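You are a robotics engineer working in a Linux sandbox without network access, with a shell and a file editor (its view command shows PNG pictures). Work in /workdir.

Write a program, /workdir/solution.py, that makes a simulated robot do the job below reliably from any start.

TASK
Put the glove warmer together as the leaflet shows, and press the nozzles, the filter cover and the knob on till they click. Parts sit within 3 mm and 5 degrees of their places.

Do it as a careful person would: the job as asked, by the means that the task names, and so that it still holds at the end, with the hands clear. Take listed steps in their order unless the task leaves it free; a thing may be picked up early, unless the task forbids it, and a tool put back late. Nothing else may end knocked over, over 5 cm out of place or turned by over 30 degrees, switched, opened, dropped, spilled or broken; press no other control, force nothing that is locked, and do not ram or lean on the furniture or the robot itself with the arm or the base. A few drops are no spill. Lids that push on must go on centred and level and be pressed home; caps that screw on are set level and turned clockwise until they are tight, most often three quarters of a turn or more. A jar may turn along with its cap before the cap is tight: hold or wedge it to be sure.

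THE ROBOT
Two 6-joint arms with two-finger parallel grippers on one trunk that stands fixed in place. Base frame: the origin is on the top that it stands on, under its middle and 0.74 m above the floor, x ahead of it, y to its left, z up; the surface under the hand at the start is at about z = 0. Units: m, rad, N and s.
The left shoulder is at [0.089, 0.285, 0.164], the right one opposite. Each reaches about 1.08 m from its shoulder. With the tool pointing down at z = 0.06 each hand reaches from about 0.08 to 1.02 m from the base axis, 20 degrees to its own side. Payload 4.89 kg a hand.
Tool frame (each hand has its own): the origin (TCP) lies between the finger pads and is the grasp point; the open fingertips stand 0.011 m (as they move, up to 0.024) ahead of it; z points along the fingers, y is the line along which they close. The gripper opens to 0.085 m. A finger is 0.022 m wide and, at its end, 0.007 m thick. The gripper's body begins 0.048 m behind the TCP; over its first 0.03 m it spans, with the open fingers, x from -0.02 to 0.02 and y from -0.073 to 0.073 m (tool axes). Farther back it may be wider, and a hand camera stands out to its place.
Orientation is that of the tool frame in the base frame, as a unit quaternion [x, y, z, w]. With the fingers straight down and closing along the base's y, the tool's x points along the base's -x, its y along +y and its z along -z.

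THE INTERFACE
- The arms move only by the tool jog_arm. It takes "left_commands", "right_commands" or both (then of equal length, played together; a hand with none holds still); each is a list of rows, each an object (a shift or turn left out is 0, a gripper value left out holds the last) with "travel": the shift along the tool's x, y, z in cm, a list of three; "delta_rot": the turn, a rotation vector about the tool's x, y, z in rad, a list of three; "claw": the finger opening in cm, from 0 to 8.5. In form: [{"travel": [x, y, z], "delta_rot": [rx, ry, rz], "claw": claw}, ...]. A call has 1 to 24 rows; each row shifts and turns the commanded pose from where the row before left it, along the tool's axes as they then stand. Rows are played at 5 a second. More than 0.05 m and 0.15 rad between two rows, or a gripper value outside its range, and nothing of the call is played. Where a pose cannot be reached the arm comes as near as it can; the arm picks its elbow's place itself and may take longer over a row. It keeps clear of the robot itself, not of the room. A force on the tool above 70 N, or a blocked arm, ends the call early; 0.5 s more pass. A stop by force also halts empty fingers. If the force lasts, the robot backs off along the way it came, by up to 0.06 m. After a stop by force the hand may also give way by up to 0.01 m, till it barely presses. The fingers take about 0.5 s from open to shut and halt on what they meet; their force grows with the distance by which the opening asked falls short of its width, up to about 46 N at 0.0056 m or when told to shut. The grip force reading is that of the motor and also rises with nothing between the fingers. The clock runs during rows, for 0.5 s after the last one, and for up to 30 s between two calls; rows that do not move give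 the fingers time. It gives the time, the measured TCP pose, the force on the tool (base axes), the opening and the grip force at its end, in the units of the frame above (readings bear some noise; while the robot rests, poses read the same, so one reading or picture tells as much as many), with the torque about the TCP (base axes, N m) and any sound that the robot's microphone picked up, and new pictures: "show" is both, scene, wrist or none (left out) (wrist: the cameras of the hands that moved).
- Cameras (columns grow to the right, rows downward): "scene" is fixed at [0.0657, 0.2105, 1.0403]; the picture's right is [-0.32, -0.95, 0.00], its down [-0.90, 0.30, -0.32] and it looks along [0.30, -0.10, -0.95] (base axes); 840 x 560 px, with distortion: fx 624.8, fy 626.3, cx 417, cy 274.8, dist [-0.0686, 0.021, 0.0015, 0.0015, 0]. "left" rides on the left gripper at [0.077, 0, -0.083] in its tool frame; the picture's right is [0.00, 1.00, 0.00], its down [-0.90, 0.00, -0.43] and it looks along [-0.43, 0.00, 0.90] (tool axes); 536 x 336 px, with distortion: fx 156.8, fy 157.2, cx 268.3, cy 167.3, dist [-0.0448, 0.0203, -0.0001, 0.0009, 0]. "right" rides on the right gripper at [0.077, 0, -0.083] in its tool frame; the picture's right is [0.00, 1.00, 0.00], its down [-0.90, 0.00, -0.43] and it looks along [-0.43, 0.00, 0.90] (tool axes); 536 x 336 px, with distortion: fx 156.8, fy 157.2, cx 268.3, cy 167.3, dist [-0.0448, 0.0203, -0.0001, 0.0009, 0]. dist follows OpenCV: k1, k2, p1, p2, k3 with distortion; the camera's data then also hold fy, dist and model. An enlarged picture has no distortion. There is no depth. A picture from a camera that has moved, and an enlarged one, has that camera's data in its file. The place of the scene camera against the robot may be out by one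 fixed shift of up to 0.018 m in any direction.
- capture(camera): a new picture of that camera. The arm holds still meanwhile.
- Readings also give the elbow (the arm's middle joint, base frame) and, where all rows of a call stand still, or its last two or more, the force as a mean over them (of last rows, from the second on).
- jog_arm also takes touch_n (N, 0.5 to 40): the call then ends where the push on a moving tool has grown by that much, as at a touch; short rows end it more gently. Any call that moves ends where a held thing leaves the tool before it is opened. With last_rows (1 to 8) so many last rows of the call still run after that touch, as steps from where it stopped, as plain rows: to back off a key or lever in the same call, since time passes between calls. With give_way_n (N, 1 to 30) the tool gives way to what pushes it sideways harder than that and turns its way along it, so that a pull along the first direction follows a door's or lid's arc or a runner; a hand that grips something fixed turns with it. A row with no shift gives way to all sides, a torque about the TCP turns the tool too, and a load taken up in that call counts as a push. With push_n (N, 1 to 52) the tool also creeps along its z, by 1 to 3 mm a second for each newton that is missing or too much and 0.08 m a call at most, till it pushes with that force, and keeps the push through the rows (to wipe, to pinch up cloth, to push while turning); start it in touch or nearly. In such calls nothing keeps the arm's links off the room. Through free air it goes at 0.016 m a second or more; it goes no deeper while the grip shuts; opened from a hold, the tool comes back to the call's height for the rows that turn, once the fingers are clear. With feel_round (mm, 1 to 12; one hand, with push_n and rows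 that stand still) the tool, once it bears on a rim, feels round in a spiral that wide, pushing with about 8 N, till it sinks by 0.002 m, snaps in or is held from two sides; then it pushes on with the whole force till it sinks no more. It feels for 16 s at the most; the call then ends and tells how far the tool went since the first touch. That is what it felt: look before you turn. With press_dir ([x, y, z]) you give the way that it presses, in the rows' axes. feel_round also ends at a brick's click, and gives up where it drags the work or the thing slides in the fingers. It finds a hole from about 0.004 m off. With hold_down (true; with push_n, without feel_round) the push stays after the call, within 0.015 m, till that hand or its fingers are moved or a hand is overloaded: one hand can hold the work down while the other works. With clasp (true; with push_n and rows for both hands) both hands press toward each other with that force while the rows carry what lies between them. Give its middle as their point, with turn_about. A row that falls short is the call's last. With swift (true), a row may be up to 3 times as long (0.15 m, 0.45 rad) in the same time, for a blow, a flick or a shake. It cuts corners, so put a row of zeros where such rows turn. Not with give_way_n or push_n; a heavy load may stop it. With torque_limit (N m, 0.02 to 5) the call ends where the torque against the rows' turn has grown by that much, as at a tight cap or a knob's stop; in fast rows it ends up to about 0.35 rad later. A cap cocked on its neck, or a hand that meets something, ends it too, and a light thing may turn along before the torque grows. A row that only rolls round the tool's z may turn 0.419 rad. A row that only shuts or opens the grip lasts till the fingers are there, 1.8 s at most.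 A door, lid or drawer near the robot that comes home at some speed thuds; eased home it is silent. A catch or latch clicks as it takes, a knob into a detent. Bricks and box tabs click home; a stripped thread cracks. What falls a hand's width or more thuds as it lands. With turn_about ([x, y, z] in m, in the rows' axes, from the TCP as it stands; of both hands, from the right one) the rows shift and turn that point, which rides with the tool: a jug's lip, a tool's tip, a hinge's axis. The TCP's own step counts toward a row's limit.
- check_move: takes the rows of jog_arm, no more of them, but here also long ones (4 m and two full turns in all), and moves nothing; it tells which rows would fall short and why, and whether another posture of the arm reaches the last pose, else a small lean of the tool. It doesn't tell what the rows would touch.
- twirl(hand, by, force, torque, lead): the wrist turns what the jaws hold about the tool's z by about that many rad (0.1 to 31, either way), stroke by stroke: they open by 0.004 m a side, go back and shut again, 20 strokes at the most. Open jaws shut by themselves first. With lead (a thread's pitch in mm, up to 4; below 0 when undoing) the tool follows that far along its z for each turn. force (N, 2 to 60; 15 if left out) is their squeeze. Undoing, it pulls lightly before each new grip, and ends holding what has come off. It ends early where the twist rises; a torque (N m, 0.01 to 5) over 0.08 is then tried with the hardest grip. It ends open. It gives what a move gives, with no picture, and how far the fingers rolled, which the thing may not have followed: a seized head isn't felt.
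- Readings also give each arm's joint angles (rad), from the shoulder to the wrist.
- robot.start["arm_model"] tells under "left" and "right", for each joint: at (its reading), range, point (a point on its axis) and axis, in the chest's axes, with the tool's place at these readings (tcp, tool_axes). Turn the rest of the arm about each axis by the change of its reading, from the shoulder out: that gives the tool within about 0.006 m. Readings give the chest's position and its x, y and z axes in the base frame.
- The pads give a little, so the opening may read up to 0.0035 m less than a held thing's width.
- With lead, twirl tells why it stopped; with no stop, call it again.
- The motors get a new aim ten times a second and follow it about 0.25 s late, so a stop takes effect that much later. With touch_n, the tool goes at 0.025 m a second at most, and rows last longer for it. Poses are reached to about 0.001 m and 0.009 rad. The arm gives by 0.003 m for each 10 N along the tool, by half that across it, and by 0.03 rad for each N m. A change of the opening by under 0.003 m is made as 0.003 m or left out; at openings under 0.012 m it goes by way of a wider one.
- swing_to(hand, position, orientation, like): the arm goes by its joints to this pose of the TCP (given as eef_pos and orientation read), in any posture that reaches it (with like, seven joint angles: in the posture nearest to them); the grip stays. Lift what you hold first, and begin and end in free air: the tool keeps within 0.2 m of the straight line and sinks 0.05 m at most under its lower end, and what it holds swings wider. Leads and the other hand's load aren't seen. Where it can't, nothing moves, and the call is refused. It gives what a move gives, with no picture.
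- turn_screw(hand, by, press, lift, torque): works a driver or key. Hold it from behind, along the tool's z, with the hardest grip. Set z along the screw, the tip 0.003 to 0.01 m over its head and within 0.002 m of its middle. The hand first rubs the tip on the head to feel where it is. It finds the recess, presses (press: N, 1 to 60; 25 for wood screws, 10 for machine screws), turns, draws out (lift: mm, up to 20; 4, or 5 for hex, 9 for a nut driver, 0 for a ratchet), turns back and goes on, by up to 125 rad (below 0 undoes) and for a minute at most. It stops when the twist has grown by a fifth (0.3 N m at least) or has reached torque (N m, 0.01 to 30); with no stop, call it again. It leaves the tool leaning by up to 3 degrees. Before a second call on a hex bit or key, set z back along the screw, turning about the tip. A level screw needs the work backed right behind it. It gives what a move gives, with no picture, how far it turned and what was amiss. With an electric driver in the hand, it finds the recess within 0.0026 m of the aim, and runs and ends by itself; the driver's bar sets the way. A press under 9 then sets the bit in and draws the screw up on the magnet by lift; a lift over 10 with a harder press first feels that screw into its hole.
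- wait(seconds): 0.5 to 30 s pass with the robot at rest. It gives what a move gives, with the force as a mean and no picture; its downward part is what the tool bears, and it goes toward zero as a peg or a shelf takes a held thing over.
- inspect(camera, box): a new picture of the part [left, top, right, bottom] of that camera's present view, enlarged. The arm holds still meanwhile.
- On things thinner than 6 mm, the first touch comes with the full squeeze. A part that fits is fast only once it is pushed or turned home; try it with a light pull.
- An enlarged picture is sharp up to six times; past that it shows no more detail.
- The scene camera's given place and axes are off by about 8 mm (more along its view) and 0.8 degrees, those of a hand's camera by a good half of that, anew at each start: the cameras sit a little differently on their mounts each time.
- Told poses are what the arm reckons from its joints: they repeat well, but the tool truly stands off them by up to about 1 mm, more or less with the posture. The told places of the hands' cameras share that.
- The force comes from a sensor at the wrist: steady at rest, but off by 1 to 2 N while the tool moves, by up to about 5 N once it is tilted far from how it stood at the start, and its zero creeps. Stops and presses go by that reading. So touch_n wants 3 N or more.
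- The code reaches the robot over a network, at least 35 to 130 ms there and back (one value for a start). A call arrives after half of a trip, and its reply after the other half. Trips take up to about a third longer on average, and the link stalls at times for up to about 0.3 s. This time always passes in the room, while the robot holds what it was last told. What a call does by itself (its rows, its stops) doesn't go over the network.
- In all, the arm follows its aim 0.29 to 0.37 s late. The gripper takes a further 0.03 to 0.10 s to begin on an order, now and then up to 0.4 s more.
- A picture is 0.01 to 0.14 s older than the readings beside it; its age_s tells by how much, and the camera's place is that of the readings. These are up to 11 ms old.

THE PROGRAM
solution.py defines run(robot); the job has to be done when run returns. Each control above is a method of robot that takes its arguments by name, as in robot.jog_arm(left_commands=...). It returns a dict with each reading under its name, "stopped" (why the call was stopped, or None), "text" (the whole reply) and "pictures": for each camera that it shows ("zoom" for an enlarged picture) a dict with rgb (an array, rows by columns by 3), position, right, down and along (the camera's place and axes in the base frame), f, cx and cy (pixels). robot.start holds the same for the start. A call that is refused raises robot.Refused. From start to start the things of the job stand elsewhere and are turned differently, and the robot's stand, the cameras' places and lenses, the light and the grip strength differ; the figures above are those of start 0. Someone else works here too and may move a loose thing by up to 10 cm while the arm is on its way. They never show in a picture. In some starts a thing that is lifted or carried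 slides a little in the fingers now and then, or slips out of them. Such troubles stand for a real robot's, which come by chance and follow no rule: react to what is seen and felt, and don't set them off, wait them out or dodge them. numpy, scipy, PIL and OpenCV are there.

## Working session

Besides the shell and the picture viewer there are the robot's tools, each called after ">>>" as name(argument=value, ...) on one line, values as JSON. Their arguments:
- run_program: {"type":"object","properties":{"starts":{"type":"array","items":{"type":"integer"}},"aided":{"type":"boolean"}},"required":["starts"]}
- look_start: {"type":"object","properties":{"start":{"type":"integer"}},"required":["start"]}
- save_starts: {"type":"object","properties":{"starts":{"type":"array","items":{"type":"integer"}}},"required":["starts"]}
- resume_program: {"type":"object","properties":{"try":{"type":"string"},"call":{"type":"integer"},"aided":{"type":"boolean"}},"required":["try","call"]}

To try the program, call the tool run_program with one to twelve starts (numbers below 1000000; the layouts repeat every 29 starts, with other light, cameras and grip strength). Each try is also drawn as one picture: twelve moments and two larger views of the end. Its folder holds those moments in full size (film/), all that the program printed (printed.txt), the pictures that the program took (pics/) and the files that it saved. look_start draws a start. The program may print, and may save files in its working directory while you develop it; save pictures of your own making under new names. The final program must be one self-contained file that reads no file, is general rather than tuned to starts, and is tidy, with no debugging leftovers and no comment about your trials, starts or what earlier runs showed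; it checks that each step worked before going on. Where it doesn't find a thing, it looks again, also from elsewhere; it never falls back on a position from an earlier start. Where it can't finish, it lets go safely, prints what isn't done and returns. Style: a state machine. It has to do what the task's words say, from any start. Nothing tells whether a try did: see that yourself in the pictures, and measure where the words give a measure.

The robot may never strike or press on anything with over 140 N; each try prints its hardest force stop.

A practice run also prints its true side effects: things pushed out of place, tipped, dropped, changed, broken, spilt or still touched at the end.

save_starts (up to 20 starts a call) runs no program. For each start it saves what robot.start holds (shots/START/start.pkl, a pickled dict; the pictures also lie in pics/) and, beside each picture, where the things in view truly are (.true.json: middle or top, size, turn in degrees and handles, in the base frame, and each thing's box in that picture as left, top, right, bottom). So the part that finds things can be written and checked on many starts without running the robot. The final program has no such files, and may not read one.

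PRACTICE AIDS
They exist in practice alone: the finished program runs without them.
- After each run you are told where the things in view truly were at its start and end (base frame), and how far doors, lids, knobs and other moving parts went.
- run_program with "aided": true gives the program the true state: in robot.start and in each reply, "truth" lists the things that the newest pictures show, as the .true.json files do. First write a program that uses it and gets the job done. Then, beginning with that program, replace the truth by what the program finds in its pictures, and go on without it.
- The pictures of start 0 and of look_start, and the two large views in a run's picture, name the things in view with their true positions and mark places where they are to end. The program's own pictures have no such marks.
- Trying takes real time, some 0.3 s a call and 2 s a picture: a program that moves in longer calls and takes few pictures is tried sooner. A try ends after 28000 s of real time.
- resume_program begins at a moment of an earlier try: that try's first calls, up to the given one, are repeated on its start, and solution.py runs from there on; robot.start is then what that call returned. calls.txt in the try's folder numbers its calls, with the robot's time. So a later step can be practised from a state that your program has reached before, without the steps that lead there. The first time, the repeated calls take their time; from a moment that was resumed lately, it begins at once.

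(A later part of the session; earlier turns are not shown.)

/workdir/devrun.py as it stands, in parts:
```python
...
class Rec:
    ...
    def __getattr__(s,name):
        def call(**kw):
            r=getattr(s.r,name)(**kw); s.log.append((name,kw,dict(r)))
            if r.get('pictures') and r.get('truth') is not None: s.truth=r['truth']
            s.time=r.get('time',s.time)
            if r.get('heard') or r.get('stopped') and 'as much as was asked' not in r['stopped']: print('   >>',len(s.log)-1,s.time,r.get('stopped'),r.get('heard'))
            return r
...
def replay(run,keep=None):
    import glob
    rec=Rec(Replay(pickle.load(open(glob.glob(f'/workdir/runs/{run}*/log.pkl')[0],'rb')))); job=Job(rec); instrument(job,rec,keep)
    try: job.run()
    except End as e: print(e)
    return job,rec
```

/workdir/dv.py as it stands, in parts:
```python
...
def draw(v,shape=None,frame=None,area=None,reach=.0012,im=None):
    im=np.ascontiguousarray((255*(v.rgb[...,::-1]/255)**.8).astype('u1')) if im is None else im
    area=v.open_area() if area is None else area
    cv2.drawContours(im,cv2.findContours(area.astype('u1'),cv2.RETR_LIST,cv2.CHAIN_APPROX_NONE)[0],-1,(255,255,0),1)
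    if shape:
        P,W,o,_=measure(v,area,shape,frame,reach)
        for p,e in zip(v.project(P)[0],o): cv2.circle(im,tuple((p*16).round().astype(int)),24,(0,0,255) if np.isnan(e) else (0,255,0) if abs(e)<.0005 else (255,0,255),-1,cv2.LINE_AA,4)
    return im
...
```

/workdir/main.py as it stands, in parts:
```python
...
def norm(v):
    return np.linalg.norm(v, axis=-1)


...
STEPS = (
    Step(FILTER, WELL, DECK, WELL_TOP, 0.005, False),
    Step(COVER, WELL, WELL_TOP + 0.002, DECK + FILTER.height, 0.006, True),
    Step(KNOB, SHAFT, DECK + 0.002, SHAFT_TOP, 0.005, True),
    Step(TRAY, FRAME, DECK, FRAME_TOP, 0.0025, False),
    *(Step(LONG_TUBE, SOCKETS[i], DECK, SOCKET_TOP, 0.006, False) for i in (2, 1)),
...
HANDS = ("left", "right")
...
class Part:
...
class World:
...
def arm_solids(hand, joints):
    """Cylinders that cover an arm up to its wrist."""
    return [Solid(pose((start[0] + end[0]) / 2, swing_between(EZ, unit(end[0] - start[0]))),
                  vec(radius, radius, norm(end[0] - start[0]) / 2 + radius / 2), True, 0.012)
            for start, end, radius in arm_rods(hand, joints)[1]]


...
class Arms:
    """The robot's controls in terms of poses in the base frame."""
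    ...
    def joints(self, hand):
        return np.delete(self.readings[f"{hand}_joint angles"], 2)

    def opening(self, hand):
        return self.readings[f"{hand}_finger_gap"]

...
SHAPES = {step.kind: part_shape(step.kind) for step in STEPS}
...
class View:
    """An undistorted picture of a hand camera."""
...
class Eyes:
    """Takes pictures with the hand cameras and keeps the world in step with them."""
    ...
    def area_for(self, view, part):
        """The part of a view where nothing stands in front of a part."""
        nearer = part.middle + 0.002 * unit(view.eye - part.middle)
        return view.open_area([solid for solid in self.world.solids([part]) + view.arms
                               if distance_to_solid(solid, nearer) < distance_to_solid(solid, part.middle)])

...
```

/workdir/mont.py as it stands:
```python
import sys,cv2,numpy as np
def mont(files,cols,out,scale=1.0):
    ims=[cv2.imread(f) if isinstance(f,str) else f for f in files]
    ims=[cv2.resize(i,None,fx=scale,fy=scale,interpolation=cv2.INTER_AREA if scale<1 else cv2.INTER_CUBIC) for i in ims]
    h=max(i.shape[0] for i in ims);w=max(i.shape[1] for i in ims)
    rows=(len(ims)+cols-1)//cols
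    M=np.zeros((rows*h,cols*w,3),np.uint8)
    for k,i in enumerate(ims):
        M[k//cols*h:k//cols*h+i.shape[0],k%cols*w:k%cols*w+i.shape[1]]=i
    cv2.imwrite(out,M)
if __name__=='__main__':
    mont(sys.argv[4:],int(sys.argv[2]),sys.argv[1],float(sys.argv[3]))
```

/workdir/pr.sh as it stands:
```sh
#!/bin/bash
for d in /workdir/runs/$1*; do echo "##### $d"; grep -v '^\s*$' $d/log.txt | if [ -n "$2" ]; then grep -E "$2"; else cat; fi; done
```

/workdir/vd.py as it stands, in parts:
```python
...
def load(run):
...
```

>>> run_program(starts=[17,0], aided=true)

```text
start 17: the program ran to its end; ended at 882 s after 568 calls; force stops 0; side effects: none; picture: runs/019_start17/film.png
truly, at the start (base frame, m): warmer base middle [0.323, 0.16, 0.04], turned -97.0 degrees; short tube middle [0.23, 0.392, 0.056], turned -89.0 degrees; long tube middle [0.428, 0.396, 0.083], turned -89.0 degrees; long tube middle [0.362, 0.395, 0.083], turned -89.0 degrees; short tube middle [0.296, 0.394, 0.056], turned -89.0 degrees; air filter middle [0.264, 0.518, 0.014], turned -58.0 degrees; drip tray middle [0.472, -0.076, 0.01], turned -61.0 degrees; nozzle middle [0.138, -0.134, 0.024], turned -65.0 degrees; nozzle middle [0.107, -0.038, 0.03], turned -102.0 degrees; nozzle middle [0.319, -0.13, 0.03], turned -64.0 degrees; nozzle middle [0.343, -0.061, 0.024], turned -97.0 degrees; filter cover middle [0.383, 0.519, 0.01], turned -83.0 degrees; timer knob middle [0.408, -0.183, 0.01], turned -74.0 degrees
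truly, at the end (base frame, m): warmer base middle [0.323, 0.16, 0.04], turned -97.0 degrees; short tube middle [0.377, 0.265, 0.105], turned -52.0 degrees; long tube middle [0.359, 0.118, 0.132], turned -135.0 degrees; long tube middle [0.368, 0.191, 0.132], turned -125.0 degrees; short tube middle [0.351, 0.044, 0.105], turned -155.0 degrees; air filter middle [0.299, 0.262, 0.069], turned -125.0 degrees; drip tray middle [0.286, 0.157, 0.065], turned -96.0 degrees; nozzle middle [0.35, 0.044, 0.164], turned 159.0 degrees; nozzle middle [0.359, 0.118, 0.225], turned -119.0 degrees; nozzle middle [0.368, 0.191, 0.225], turned -22.0 degrees; nozzle middle [0.377, 0.265, 0.164], turned -84.0 degrees; filter cover middle [0.299, 0.263, 0.079], turned -130.0 degrees; timer knob middle [0.275, 0.056, 0.067], turned -35.0 degrees; leaflet middle [0.603, 0.25, 0.133], turned -96.0 degrees
insert: the short tube doesn't go in
insert: the short tube doesn't go in
insert: the short tube doesn't go in
insert: the short tube doesn't go in
align: the teal nozzle can't be made out between the fingers
The glove warmer is put together.

start 0: the program ran to its end; ended at 655 s after 445 calls; force stops 0; side effects: none; picture: runs/019_start0/film.png
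truly, at the start (base frame, m): warmer base middle [0.329, 0.164, 0.04], turned -93.0 degrees; short tube middle [0.241, 0.386, 0.056], turned -88.0 degrees; long tube middle [0.439, 0.394, 0.083], turned -88.0 degrees; long tube middle [0.373, 0.391, 0.083], turned -88.0 degrees; short tube middle [0.307, 0.388, 0.056], turned -88.0 degrees; air filter middle [0.187, 0.486, 0.014], turned -85.0 degrees; drip tray middle [0.393, -0.062, 0.01], turned -87.0 degrees; nozzle middle [0.265, -0.175, 0.024], turned -75.0 degrees; nozzle middle [0.139, 0.015, 0.03], turned -97.0 degrees; nozzle middle [0.22, -0.084, 0.03], turned -106.0 degrees; nozzle middle [0.318, -0.071, 0.024], turned -110.0 degrees; filter cover middle [0.34, 0.491, 0.01], turned -85.0 degrees; timer knob middle [0.455, -0.206, 0.01], turned -117.0 degrees; leaflet middle [0.574, 0.064, 0.133], turned -96.0 degrees; tube holder middle [0.34, 0.39, 0.011], turned -88.0 degrees
truly, at the end (base frame, m): warmer base middle [0.329, 0.164, 0.04], turned -93.0 degrees; short tube middle [0.376, 0.272, 0.105], turned -70.0 degrees; long tube middle [0.368, 0.126, 0.132], turned -130.0 degrees; long tube middle [0.372, 0.198, 0.132], turned -130.0 degrees; short tube middle [0.365, 0.051, 0.105], turned -151.0 degrees; drip tray middle [0.292, 0.158, 0.065], turned -93.0 degrees; nozzle middle [0.365, 0.051, 0.164], turned -32.0 degrees; nozzle middle [0.368, 0.126, 0.225], turned -109.0 degrees; nozzle middle [0.372, 0.199, 0.225], turned -58.0 degrees; nozzle middle [0.376, 0.272, 0.164], turned -102.0 degrees; filter cover middle [0.298, 0.266, 0.079], turned -68.0 degrees; timer knob middle [0.288, 0.058, 0.067], turned -76.0 degrees
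The glove warmer is put together.
```

```bash
cd /workdir; cp main.py w/main_v1.py; ./pr.sh 019_start17 | awk '/== short tube/{f=1} f' | cut -c1-150 | grep -v 'base(1) sup [01]' | head -120
```

```text
plan [283-282] t=456.8 cpu 1.4 == short tube left cost 0.7 lean 10 pick -150 at [0.294 0.394 0.006] 
    #288 short tube sup 0.87 sight 1.00 moved 1.0 -0.3 0.0 tilt 0.0 | err -1.0 -0.4 -0.5 tilt 0
grasp [289-292] t=474.8 cpu 0.0 gap 0.0316
    #298 short tube sup 0.69 sight 0.72 moved 0.3 -0.5 -1.0 tilt 0.2 | err -0.8 0.7 0.5 tilt 0
    #298 short tube sup 0.69 sight 0.72 moved 0.4 -0.5 -1.1 tilt 0.2 | err -0.8 0.7 0.7 tilt 0
    #298 short tube sup 0.68 sight 0.70 moved 4.0 -0.6 -2.1 tilt 2.2 | err -3.6 2.7 2.2 tilt 0
insert [299-303] t=491.2 cpu 0.1 off -0.1 0.1 1.1 rot 0.2 0.0 -0.0 F [ 0.4 -0.4  1. ] -> RELEASE
    #307 short tube sup 0.87 sight 1.00 moved 0.2 -0.2 0.0 tilt 0.0 | err 0.1 0.3 -0.5 tilt 0
plan [308-307] t=495.7 cpu 0.6 == short tube left cost 1.0 lean 20 pick 170 at [0.228 0.392 0.006] 
    #313 short tube sup 0.93 sight 1.00 moved 0.8 0.1 0.0 tilt 0.0 | err -0.8 0.1 -0.5 tilt 0
grasp [314-320] t=518.0 cpu 0.0 gap 0.0312
    #326 short tube sup 0.66 sight 0.68 moved 4.2 -0.4 -4.9 tilt 0.6 | err -2.3 -0.8 5.5 tilt 0
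    #326 short tube sup 0.70 sight 0.66 moved 6.1 -0.4 -7.4 tilt 0.9 | err -3.1 -1.0 8.5 tilt 0
    #326 short tube sup 0.65 sight 0.66 moved 6.1 -0.4 -7.5 tilt 1.0 | err -3.2 -1.0 8.6 tilt 0
insert: the short tube doesn't go in
recover [331-332] t=535.2 cpu 0.0 
plan [333-332] t=535.2 cpu 0.0 
    #338 short tube sup 0.73 sight 0.67 moved 1.8 -0.3 -1.5 tilt 0.8 | err -3.7 -0.4 7.8 tilt 1
    #338 short tube sup 0.72 sight 0.65 moved 2.1 -0.3 -1.9 tilt 0.7 | err -3.9 -0.4 8.2 tilt 1
    #338 short tube sup 0.72 sight 0.65 moved 2.1 -0.3 -2.0 tilt 0.6 | err -3.9 -0.4 8.3 tilt 1
insert: the short tube doesn't go in
recover [343-344] t=551.6 cpu 0.0 
plan [345-344] t=551.6 cpu 0.0 
    #350 short tube sup 0.71 sight 0.65 moved 0.9 0.0 -0.4 tilt 0.8 | err -3.0 -1.6 8.1 tilt 2
    #350 short tube sup 0.69 sight 0.65 moved 1.0 0.0 -0.5 tilt 0.8 | err -3.0 -1.6 8.2 tilt 2
    #350 short tube sup 0.69 sight 0.65 moved 1.0 0.0 -0.4 tilt 0.8 | err -3.0 -1.6 8.2 tilt 2
insert: the short tube doesn't go in
recover [358-359] t=571.8 cpu 0.0 
plan [360-359] t=571.8 cpu 0.0 
    #365 short tube sup 0.69 sight 0.63 moved 1.0 0.1 -0.4 tilt 2.1 | err -4.0 -1.0 9.0 tilt 4
    #365 short tube sup 0.69 sight 0.63 moved 0.9 0.1 -0.4 tilt 2.2 | err -4.0 -1.0 9.0 tilt 4
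    #365 short tube sup 0.51 sight 0.63 moved 2.5 -0.0 -4.3 tilt 2.4 | err -4.2 -1.3 13.2 tilt 4
insert: the short tube doesn't go in
recover [371-372] t=589.3 cpu 0.1 
plan [373-372] t=589.3 cpu 0.0 
    #376 short tube sup 0.59 sight 0.64 moved 0.3 0.7 2.7 tilt 0.6 | err -2.7 -3.4 6.1 tilt 3
    #376 short tube sup 0.71 sight 0.69 moved -3.8 0.7 6.7 tilt 3.0 | err -1.2 -0.9 1.1 tilt 3
    #376 short tube sup 0.43 sight 0.74 moved -9.4 -0.6 11.1 tilt 5.9 | err 2.0 2.0 -4.6 tilt 3
insert [377-380] t=601.4 cpu 0.0 off 0.5 0.0 1.3 rot 0.0 -0.1 0.1 F [ 0.6 -0.9  1.2] -> RELEASE
    #384 short tube sup 0.89 sight 1.00 moved 0.8 0.9 0.0 tilt 0.0 | err -1.2 -0.1 -0.5 tilt 0
plan [385-384] t=605.6 cpu 0.1 == short tube left cost 0.3 lean 0 pick -100 at [0.381 0.501 0.   ] 
    #390 short tube sup 0.91 sight 1.00 moved -0.1 -0.5 0.0 tilt 0.0 | err -1.2 -0.6 -0.5 tilt 0
grasp [391-394] t=620.1 cpu 0.0 gap 0.0316
    #400 short tube sup 0.78 sight 0.70 moved 1.8 -0.0 -0.9 tilt 0.2 | err -2.2 -1.2 1.1 tilt 0
insert [401-406] t=635.7 cpu 0.1 off 0.0 -0.6 1.2 rot -0.3 0.0 0.1 F [-0.3 -1.5  0.1] -> RELEASE
    #410 short tube sup 0.83 sight 1.00 moved 0.8 -0.0 0.0 tilt 0.0 | err -0.7 0.2 -0.5 tilt 0
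plan [411-410] t=640.1 cpu 1.6 == orange nozzle left cost 0.9 lean 0 pick 120 at [ 0.318 -0.13   0.   ] 
    #416 orange nozzle sup 0.92 sight 1.00 moved 1.3 -0.6 0.0 tilt 0.0 | err 0.4 -0.5 0.0 tilt 0
grasp [417-420] t=659.1 cpu 0.0 gap 0.0376
    #424 long tube sup 0.96 sight 1.00 moved 0.2 -0.2 0.0 tilt 0.0 | err -0.0 0.3 -0.0 tilt 0
    #426 orange nozzle sup 0.95 sight 0.53 moved 0.7 -0.5 -0.4 tilt 0.7 | err -0.4 -0.1 0.2 tilt 1
insert [427-431] t=672.8 cpu 0.0 off 0.1 0.3 7.5 rot -0.3 0.0 0.1 F [ 0.6 -0.7 -0. ] -> PRESS
   >> 438 681.5 None snap
    peak [-0.4, -0.5, 17.9] at -0.1 0.1 -7.1 end -0.1 0.1 -7.1 8 True
press [432-439] t=683.3 cpu 0.0 off -0.0 0.1 1.2 rot -0.3 -0.3 0.1 F [ 0.6 -0.2  0.4] -> RELEASE
    #443 orange nozzle sup 0.76 sight 1.00 moved 1.1 -0.1 0.0 tilt 0.0 | err 1.1 0.2 -0.0 tilt 1
plan [444-443] t=687.7 cpu 1.0 == orange nozzle right cost 1.3 lean -10 pick -60 at [ 0.106 -0.038  0.   ] 
    #451 orange nozzle sup 0.97 sight 1.00 moved 0.1 1.0 0.0 tilt 0.0 | err -0.8 0.6 0.0 tilt 0
grasp [452-455] t=711.7 cpu 0.0 gap 0.0376
    #459 long tube sup 0.88 sight 1.00 moved -0.9 0.6 -0.0 tilt 0.0 | err -0.8 0.8 -0.0 tilt 0
    #461 orange nozzle sup 0.71 sight 0.58 moved 0.6 0.8 -0.7 tilt 0.4 | err -1.0 0.6 0.4 tilt 0
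    #461 orange nozzle sup 0.71 sight 0.58 moved 1.6 0.8 -1.6 tilt 2.5 | err -0.8 -0.5 1.1 tilt 0
    #461 orange nozzle sup 0.71 sight 0.57 moved 1.3 0.8 -1.3 tilt 1.8 | err -0.8 -0.2 0.8 tilt 0
insert [462-467] t=726.6 cpu 0.0 off -0.3 -0.2 8.5 rot -0.1 0.3 -0.1 F [-0.2 -0.  -0.2] -> PRESS
   >> 477 738.9 None snap
    peak [-0.1, -0.4, 28.1] at 0.3 -0.2 -4.2 end 0.1 -0.3 -8.1 11 True
press [468-478] t=741.1 cpu 0.0 off -0.4 -0.4 0.8 rot 0.5 -0.1 -0.0 F [0.3 0.2 0.1] -> RELEASE
    #482 orange nozzle sup 0.88 sight 1.00 moved -0.4 1.0 0.0 tilt 0.0 | err -1.2 1.8 -0.0 tilt 0
plan [483-482] t=745.5 cpu 2.0 == teal nozzle right cost 1.4 lean 0 pick -150 at [ 0.342 -0.06   0.   ] 
    #488 teal nozzle sup 0.82 sight 1.00 moved 0.1 0.5 0.0 tilt 0.0 | err -0.7 1.2 0.0 tilt 0
grasp [489-492] t=764.5 cpu 0.0 gap 0.0379
    #496 short tube sup 0.93 sight 1.00 moved -0.2 1.0 0.0 tilt 0.0 | err -0.8 1.2 -0.5 tilt 0
    #498 teal nozzle sup 0.67 sight 0.64 moved -0.2 1.0 0.2 tilt 0.3 | err -0.4 0.6 -0.5 tilt 0
    #498 teal nozzle sup 0.70 sight 0.61 moved 1.0 0.9 -0.6 tilt 2.8 | err -1.3 -0.2 0.3 tilt 0
    #498 teal nozzle sup 0.74 sight 0.60 moved 3.5 0.9 -2.9 tilt 7.5 | err -3.0 -1.9 2.6 tilt 0
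insert [499-503] t=779.8 cpu 0.0 off 0.3 -0.4 8.0 rot -0.1 0.0 0.0 F [ 0.1  0.3 -0.3] -> PRESS
   >> 512 790.9 None snap
    peak [-0.9, -0.6, 19.0] at 0.1 0.0 -3.8 end 0.1 0.0 -8.2 10 True
press [504-513] t=792.9 cpu 0.0 off 0.5 -0.2 -0.1 rot 0.1 -0.2 0.0 F [ 0.  -0.3  1. ] -> RELEASE
    #517 teal nozzle sup 1.00 sight 1.00 moved 0.3 0.1 0.0 tilt 0.0 | err -0.5 1.4 -0.0 tilt 0
plan [518-517] t=797.0 cpu 1.1 == teal nozzle right cost 1.7 lean 10 pick 160 at [ 0.136 -0.134  0.   ] 
    #524 teal nozzle sup 0.58 sight 1.00 moved 0.8 0.8 0.0 tilt 0.0 | err -0.8 0.7 0.0 tilt 0
grasp [525-528] t=819.2 cpu 0.0 gap 0.0376
    #532 short tube sup 0.84 sight 1.00 moved -0.2 0.2 0.0 tilt 0.0 | err -0.4 0.6 -0.5 tilt 0
    #534 teal nozzle sup 0.45 sight 0.65 moved 0.6 -0.0 0.0 tilt 0.4 | err -0.5 0.7 -0.0 tilt 0
    #534 teal nozzle sup 0.49 sight 0.62 moved 2.2 -0.1 -1.2 tilt 2.7 | err -1.6 1.4 1.5 tilt 0
    #534 teal nozzle sup 0.50 sight 0.61 moved 4.1 0.0 -3.1 tilt 5.3 | err -2.8 2.4 3.7 tilt 0
align: the teal nozzle can't be made out between the fingers
recover [535-536] t=829.0 cpu 0.0 
plan [537-536] t=829.0 cpu 0.0 
    #541 short tube sup 0.97 sight 1.00 moved -0.5 -0.2 0.0 tilt 0.0 | err -0.9 0.4 -0.5 tilt 0
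    #543 teal nozzle sup 0.67 sight 0.64 moved -0.3 -0.7 -0.3 tilt 0.9 | err 0.0 0.4 0.1 tilt 0
    #543 teal nozzle sup 0.73 sight 0.62 moved 3.2 -0.6 -3.4 tilt 6.1 | err 2.8 1.5 3.7 tilt 0
    #543 teal nozzle sup 0.00 sight 0.64 moved -1.7 -0.6 -8.6 tilt 65.5 | err -2.3 -0.8 8.0 tilt 0
insert [544-548] t=847.8 cpu 0.0 off 0.1 0.6 8.4 rot -0.1 0.0 0.1 F [-0.  -0.2 -0.6] -> PRESS
   >> 557 858.9 None snap
    peak [-3.7, -2.3, 23.2] at 0.3 0.0 -3.3 end 0.0 0.1 -8.1 10 True
press [549-558] t=860.9 cpu 0.0 off -0.0 0.5 0.3 rot 0.2 -0.1 0.0 F [ 0.4 -0.4  0.9] -> RELEASE
    #562 teal nozzle sup 0.98 sight 1.00 moved -1.0 -0.3 0.0 tilt 0.0 | err -0.9 0.1 -0.0 tilt 1
plan [563-562] t=865.1 cpu 0.0 
inspect [563-567] t=876.3 cpu 0.7 
The glove warmer is put together.
finish [568-568] t=882.2 cpu 0.1 
```

```bash
cd /workdir && ./pr.sh 019_start0 | cut -c1-150 | grep -E '^(plan|insert|press|survey|calib|take|search|[a-z_]+:)|nozzle|>>' | head -100
```

```text
survey [3-15] t=20.4 cpu 5.5 
calibrate [16-49] t=90.3 cpu 3.5 
take_stock [50-53] t=97.1 cpu 2.4 
plan [54-53] t=97.1 cpu 0.3 == air filter left cost 1.9 lean 40 pick -160 at [0.186 0.486 0.   ] 
insert [70-74] t=128.8 cpu 0.1 off 0.1 0.0 0.2 rot 0.0 0.1 0.0 F [ 1.3  1.  -0.4] -> RELEASE
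plan [79-78] t=132.7 cpu 0.5 == filter cover left cost 1.7 lean 10 pick -100 at [0.339 0.492 0.   ] 
insert [95-102] t=168.1 cpu 0.1 off 0.2 -0.2 1.3 rot 0.0 0.3 0.1 F [-0.3  0.3  1.2] -> PRESS
   >> 106 172.8 None snap
press [103-107] t=174.6 cpu 0.0 off -0.2 0.7 -0.3 rot -0.0 0.0 -0.1 F [-1.  -0.2  3.5] -> RELEASE
plan [112-111] t=178.3 cpu 1.6 == timer knob right cost 1.6 lean 0 pick -130 at [ 0.455 -0.205  0.   ] 
insert [130-134] t=214.8 cpu 0.1 off 0.0 -0.4 1.3 rot -0.0 -0.1 -0.0 F [ 0.1 -0.1  1.1] -> PRESS
   >> 138 219.5 None snap
press [135-139] t=221.2 cpu 0.0 off 0.3 -0.5 -0.1 rot 0.1 -0.1 -0.2 F [-0.1 -0.2  1.2] -> RELEASE
plan [144-143] t=225.0 cpu 2.2 == teal nozzle right cost 1.1 lean 0 pick -150 at [ 0.318 -0.071  0.   ] ASIDE
    #149 teal nozzle sup 0.85 sight 1.00 moved -0.1 -0.1 0.0 tilt 0.0 | err 0.4 -0.3 0.0 tilt 0
    #157 teal nozzle sup 0.73 sight 0.61 moved -0.4 -0.6 0.8 tilt 1.1 | err 1.1 -0.8 -0.6 tilt 0
    #157 teal nozzle sup 0.79 sight 0.60 moved 1.5 -0.5 -0.7 tilt 4.6 | err -0.7 -1.1 0.9 tilt 0
insert [158-160] t=251.7 cpu 0.0 off 0.2 0.2 -0.6 rot 0.0 -0.2 0.0 F [0.4 0.4 1.2] -> RELEASE
    #164 teal nozzle sup 0.81 sight 1.00 moved -0.2 0.2 0.0 tilt 0.0 | err 0.8 0.2 -0.0 tilt 0
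plan [165-164] t=255.9 cpu 0.4 == drip tray left cost 1.4 lean 10 pick 93 at [ 0.391 -0.06   0.   ] 
insert [187-191] t=295.3 cpu 0.1 off 0.3 -0.0 -0.7 rot -0.0 0.1 0.1 F [-0.6 -0.1  0.2] -> RELEASE
plan [196-195] t=299.2 cpu 0.2 == long tube left cost 0.2 lean 0 pick -160 at [0.439 0.394 0.006] 
insert [212-216] t=330.2 cpu 0.1 off 0.2 -0.3 2.2 rot 0.3 0.2 0.1 F [-0.4 -0.3  0. ] -> RELEASE
plan [221-220] t=334.4 cpu 0.1 == long tube left cost 0.3 lean 0 pick 180 at [0.373 0.391 0.006] 
insert [237-241] t=363.3 cpu 0.1 off 0.2 -0.2 1.7 rot 0.0 0.1 -0.0 F [-0.6  0.1  0.6] -> RELEASE
plan [246-245] t=367.5 cpu 0.9 == short tube left cost 0.4 lean 0 pick -170 at [0.306 0.389 0.006] 
insert [262-267] t=399.8 cpu 0.1 off 0.4 0.9 1.3 rot 0.0 0.1 -0.0 F [-1.6  0.3  0.9] -> RELEASE
plan [272-271] t=403.9 cpu 0.6 == short tube left cost 0.9 lean 20 pick 180 at [0.24  0.385 0.006] 
insert [288-292] t=434.7 cpu 0.0 off -0.7 -0.5 1.6 rot -0.2 0.1 -0.1 F [ 0.2 -0.1  0.8] -> RELEASE
plan [297-296] t=438.8 cpu 1.2 == orange nozzle left cost 0.8 lean 0 pick 120 at [ 0.22  -0.084  0.   ] 
    #302 orange nozzle sup 0.93 sight 1.00 moved 0.9 0.6 0.0 tilt 0.0 | err 1.2 0.6 0.0 tilt 0
    #312 orange nozzle sup 1.00 sight 0.51 moved -0.3 0.5 -0.2 tilt 0.3 | err 0.9 0.6 -0.2 tilt 1
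insert [313-317] t=471.6 cpu 0.0 off 0.6 -0.3 6.9 rot 0.2 -0.1 0.0 F [-0.2 -0.3 -0.4] -> PRESS
   >> 323 478.6 None snap
press [318-324] t=480.1 cpu 0.0 off 0.3 -0.2 1.1 rot 0.2 -0.1 0.1 F [-0.  -1.2  0.3] -> RELEASE
    #328 orange nozzle sup 0.91 sight 1.00 moved 0.0 0.5 0.0 tilt 0.0 | err 1.1 0.2 -0.0 tilt 1
plan [329-328] t=484.3 cpu 0.6 == orange nozzle right cost 0.8 lean 0 pick -120 at [0.139 0.014 0.   ] 
    #336 orange nozzle sup 1.00 sight 1.00 moved -0.3 1.1 0.0 tilt 0.0 | err -0.3 0.2 0.0 tilt 0
    #346 orange nozzle sup 0.86 sight 0.49 moved 0.2 0.1 0.2 tilt 0.7 | err 0.1 -0.9 0.3 tilt 0
insert [347-351] t=520.7 cpu 0.0 off -0.0 1.0 7.7 rot -0.0 -0.0 0.0 F [-0.6  0.1 -0.4] -> PRESS
   >> 361 532.1 None snap
press [352-362] t=534.3 cpu 0.0 off -0.5 0.7 0.4 rot 0.3 -0.5 0.0 F [-0.2  0.1 -0.4] -> RELEASE
    #366 orange nozzle sup 0.93 sight 1.00 moved -0.2 1.7 0.0 tilt 0.0 | err 0.9 0.2 -0.0 tilt 0
plan [367-366] t=538.6 cpu 2.4 == teal nozzle right cost 1.6 lean 0 pick -170 at [ 0.38 -0.22  0.  ] 
    #372 teal nozzle sup 0.88 sight 1.00 moved -0.1 0.1 0.0 tilt 0.0 | err 0.7 0.3 -0.0 tilt 0
    #383 teal nozzle sup 0.68 sight 0.61 moved 0.3 0.0 0.8 tilt 0.9 | err 0.6 0.2 -1.0 tilt 0
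    #383 teal nozzle sup 0.74 sight 0.60 moved 2.7 -0.1 -1.4 tilt 5.5 | err -1.3 -1.4 1.2 tilt 0
    #383 teal nozzle sup 0.74 sight 0.60 moved 4.4 -0.2 -2.9 tilt 8.3 | err -2.5 -2.5 2.7 tilt 0
insert [384-388] t=572.9 cpu 0.1 off -0.2 0.1 7.5 rot -0.2 -0.0 0.0 F [ 0.2 -0.2 -0. ] -> PRESS
   >> 398 584.5 None snap
press [389-399] t=586.6 cpu 0.0 off -0.3 -0.2 -0.6 rot 0.2 -0.3 0.0 F [-0.1  0.4  1.4] -> RELEASE
    #403 teal nozzle sup 1.00 sight 1.00 moved -0.1 -0.1 0.0 tilt 0.0 | err 1.3 0.2 -0.0 tilt 0
plan [404-403] t=590.6 cpu 1.0 == teal nozzle left cost 1.4 lean 0 pick 90 at [ 0.266 -0.175  0.   ] 
    #412 teal nozzle sup 0.81 sight 1.00 moved 0.8 -0.2 0.0 tilt 0.0 | err 1.5 -0.1 0.0 tilt 0
    #422 teal nozzle sup 0.73 sight 0.61 moved 0.1 1.1 -0.7 tilt 0.5 | err 0.1 1.0 -0.1 tilt 1
    #422 teal nozzle sup 0.73 sight 0.61 moved 2.5 1.2 -2.8 tilt 5.1 | err -1.6 2.7 2.0 tilt 1
    #422 teal nozzle sup 0.71 sight 0.58 moved 5.3 1.3 -5.2 tilt 10.3 | err -3.6 4.6 4.4 tilt 1
insert [423-427] t=631.3 cpu 0.0 off -0.5 0.0 8.4 rot 0.2 -0.0 0.0 F [-0.1 -0.4  0.2] -> PRESS
   >> 435 640.5 None snap
press [428-436] t=642.5 cpu 0.0 off -0.3 0.2 1.5 rot -0.1 -0.1 0.0 F [-0.3  0.2 -0.4] -> RELEASE
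    #440 teal nozzle sup 0.97 sight 1.00 moved 0.1 -0.6 0.0 tilt 0.0 | err 1.3 -0.3 -0.0 tilt 0
plan [441-440] t=646.4 cpu 0.0 
```

```bash
cd /workdir && cat > sn.py <<'EOF'
"""Rebuilds eyes/world/view from the snapshots of a run, for offline vision tests."""
from devrun import *
from dv import draw
import glob,types
BYNAME={s.kind.name:s.kind for s in STEPS}
class Run:
    def __init__(s,name):
        s.dir=glob.glob(f'/workdir/runs/{name}')[0]; s.name=s.dir.split('/')[-1]; s.log=pickle.load(open(s.dir+'/log.pkl','rb')); s.snaps=pickle.load(open(s.dir+'/snaps.pkl','rb'))
    def at(s,call):
        sn=next(x for x in s.snaps if x['call']==call); rb=types.SimpleNamespace(start=s.log[0][2]); arms=Arms(rb); w=World(sn['base'],sn['leaflet'],list(sn['cups']),[Part(BYNAME[k],f.copy(),None if i is None else STEPS[i],c) for k,f,i,c in sn['parts']])
        e=Eyes(arms,w); h=sn['hand']; e.cameras[h].correction=sn['corr']; e.cameras[h].table=sn['table']; arms.readings=s.log[call-1][2]
        v=View(e.cameras[h],s.log[call][2]['pictures']['zoom'],arms.opening(h),[x for a in HANDS for x in arm_solids(a,arms.joints(a))]); v.truth=s.log[call][2].get('truth') or []
        e.look=lambda *a:v
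        return types.SimpleNamespace(eyes=e,world=w,view=v,hand=h,part=None if sn['part'] is None else w.parts[sn['part']],step=None if sn['step'] is None else STEPS[sn['step']],held=sn['held'],call=call,arms=arms)
    def calls(s,caller): return [x['call'] for x in s.snaps if caller in x['caller']]
def truth_of(x,part):
    T=[t for t in x.view.truth if t['name'] in part.kind.name]
    return min(T,key=lambda t:norm(t['centre']-part.middle)) if T else None
def sheet(ims,cols=3,w=600,out='/workdir/w/o.png'):
    ims=[cv2.resize(i,(w,int(w*336/536))) for i in ims]
    while len(ims)%cols: ims.append(0*ims[0])
    cv2.imwrite(out,np.vstack([np.hstack(ims[i:i+cols]) for i in range(0,len(ims),cols)]))
def label(im,t): cv2.putText(im,t,(5,20),0,.6,(0,255,255),2); return im
EOF
python - <<'EOF'
from sn import *
R=Run('019_start17'); ims=[]
for c in (298,326,338,498,534,461):
    x=R.at(c); ims.append(label(draw(x.view,SHAPES[x.part.kind],x.part.frame,x.eyes.area_for(x.view,x.part),.002),str(c)))
sheet(ims,2,750)
EOF
```

```text
(no output)
```

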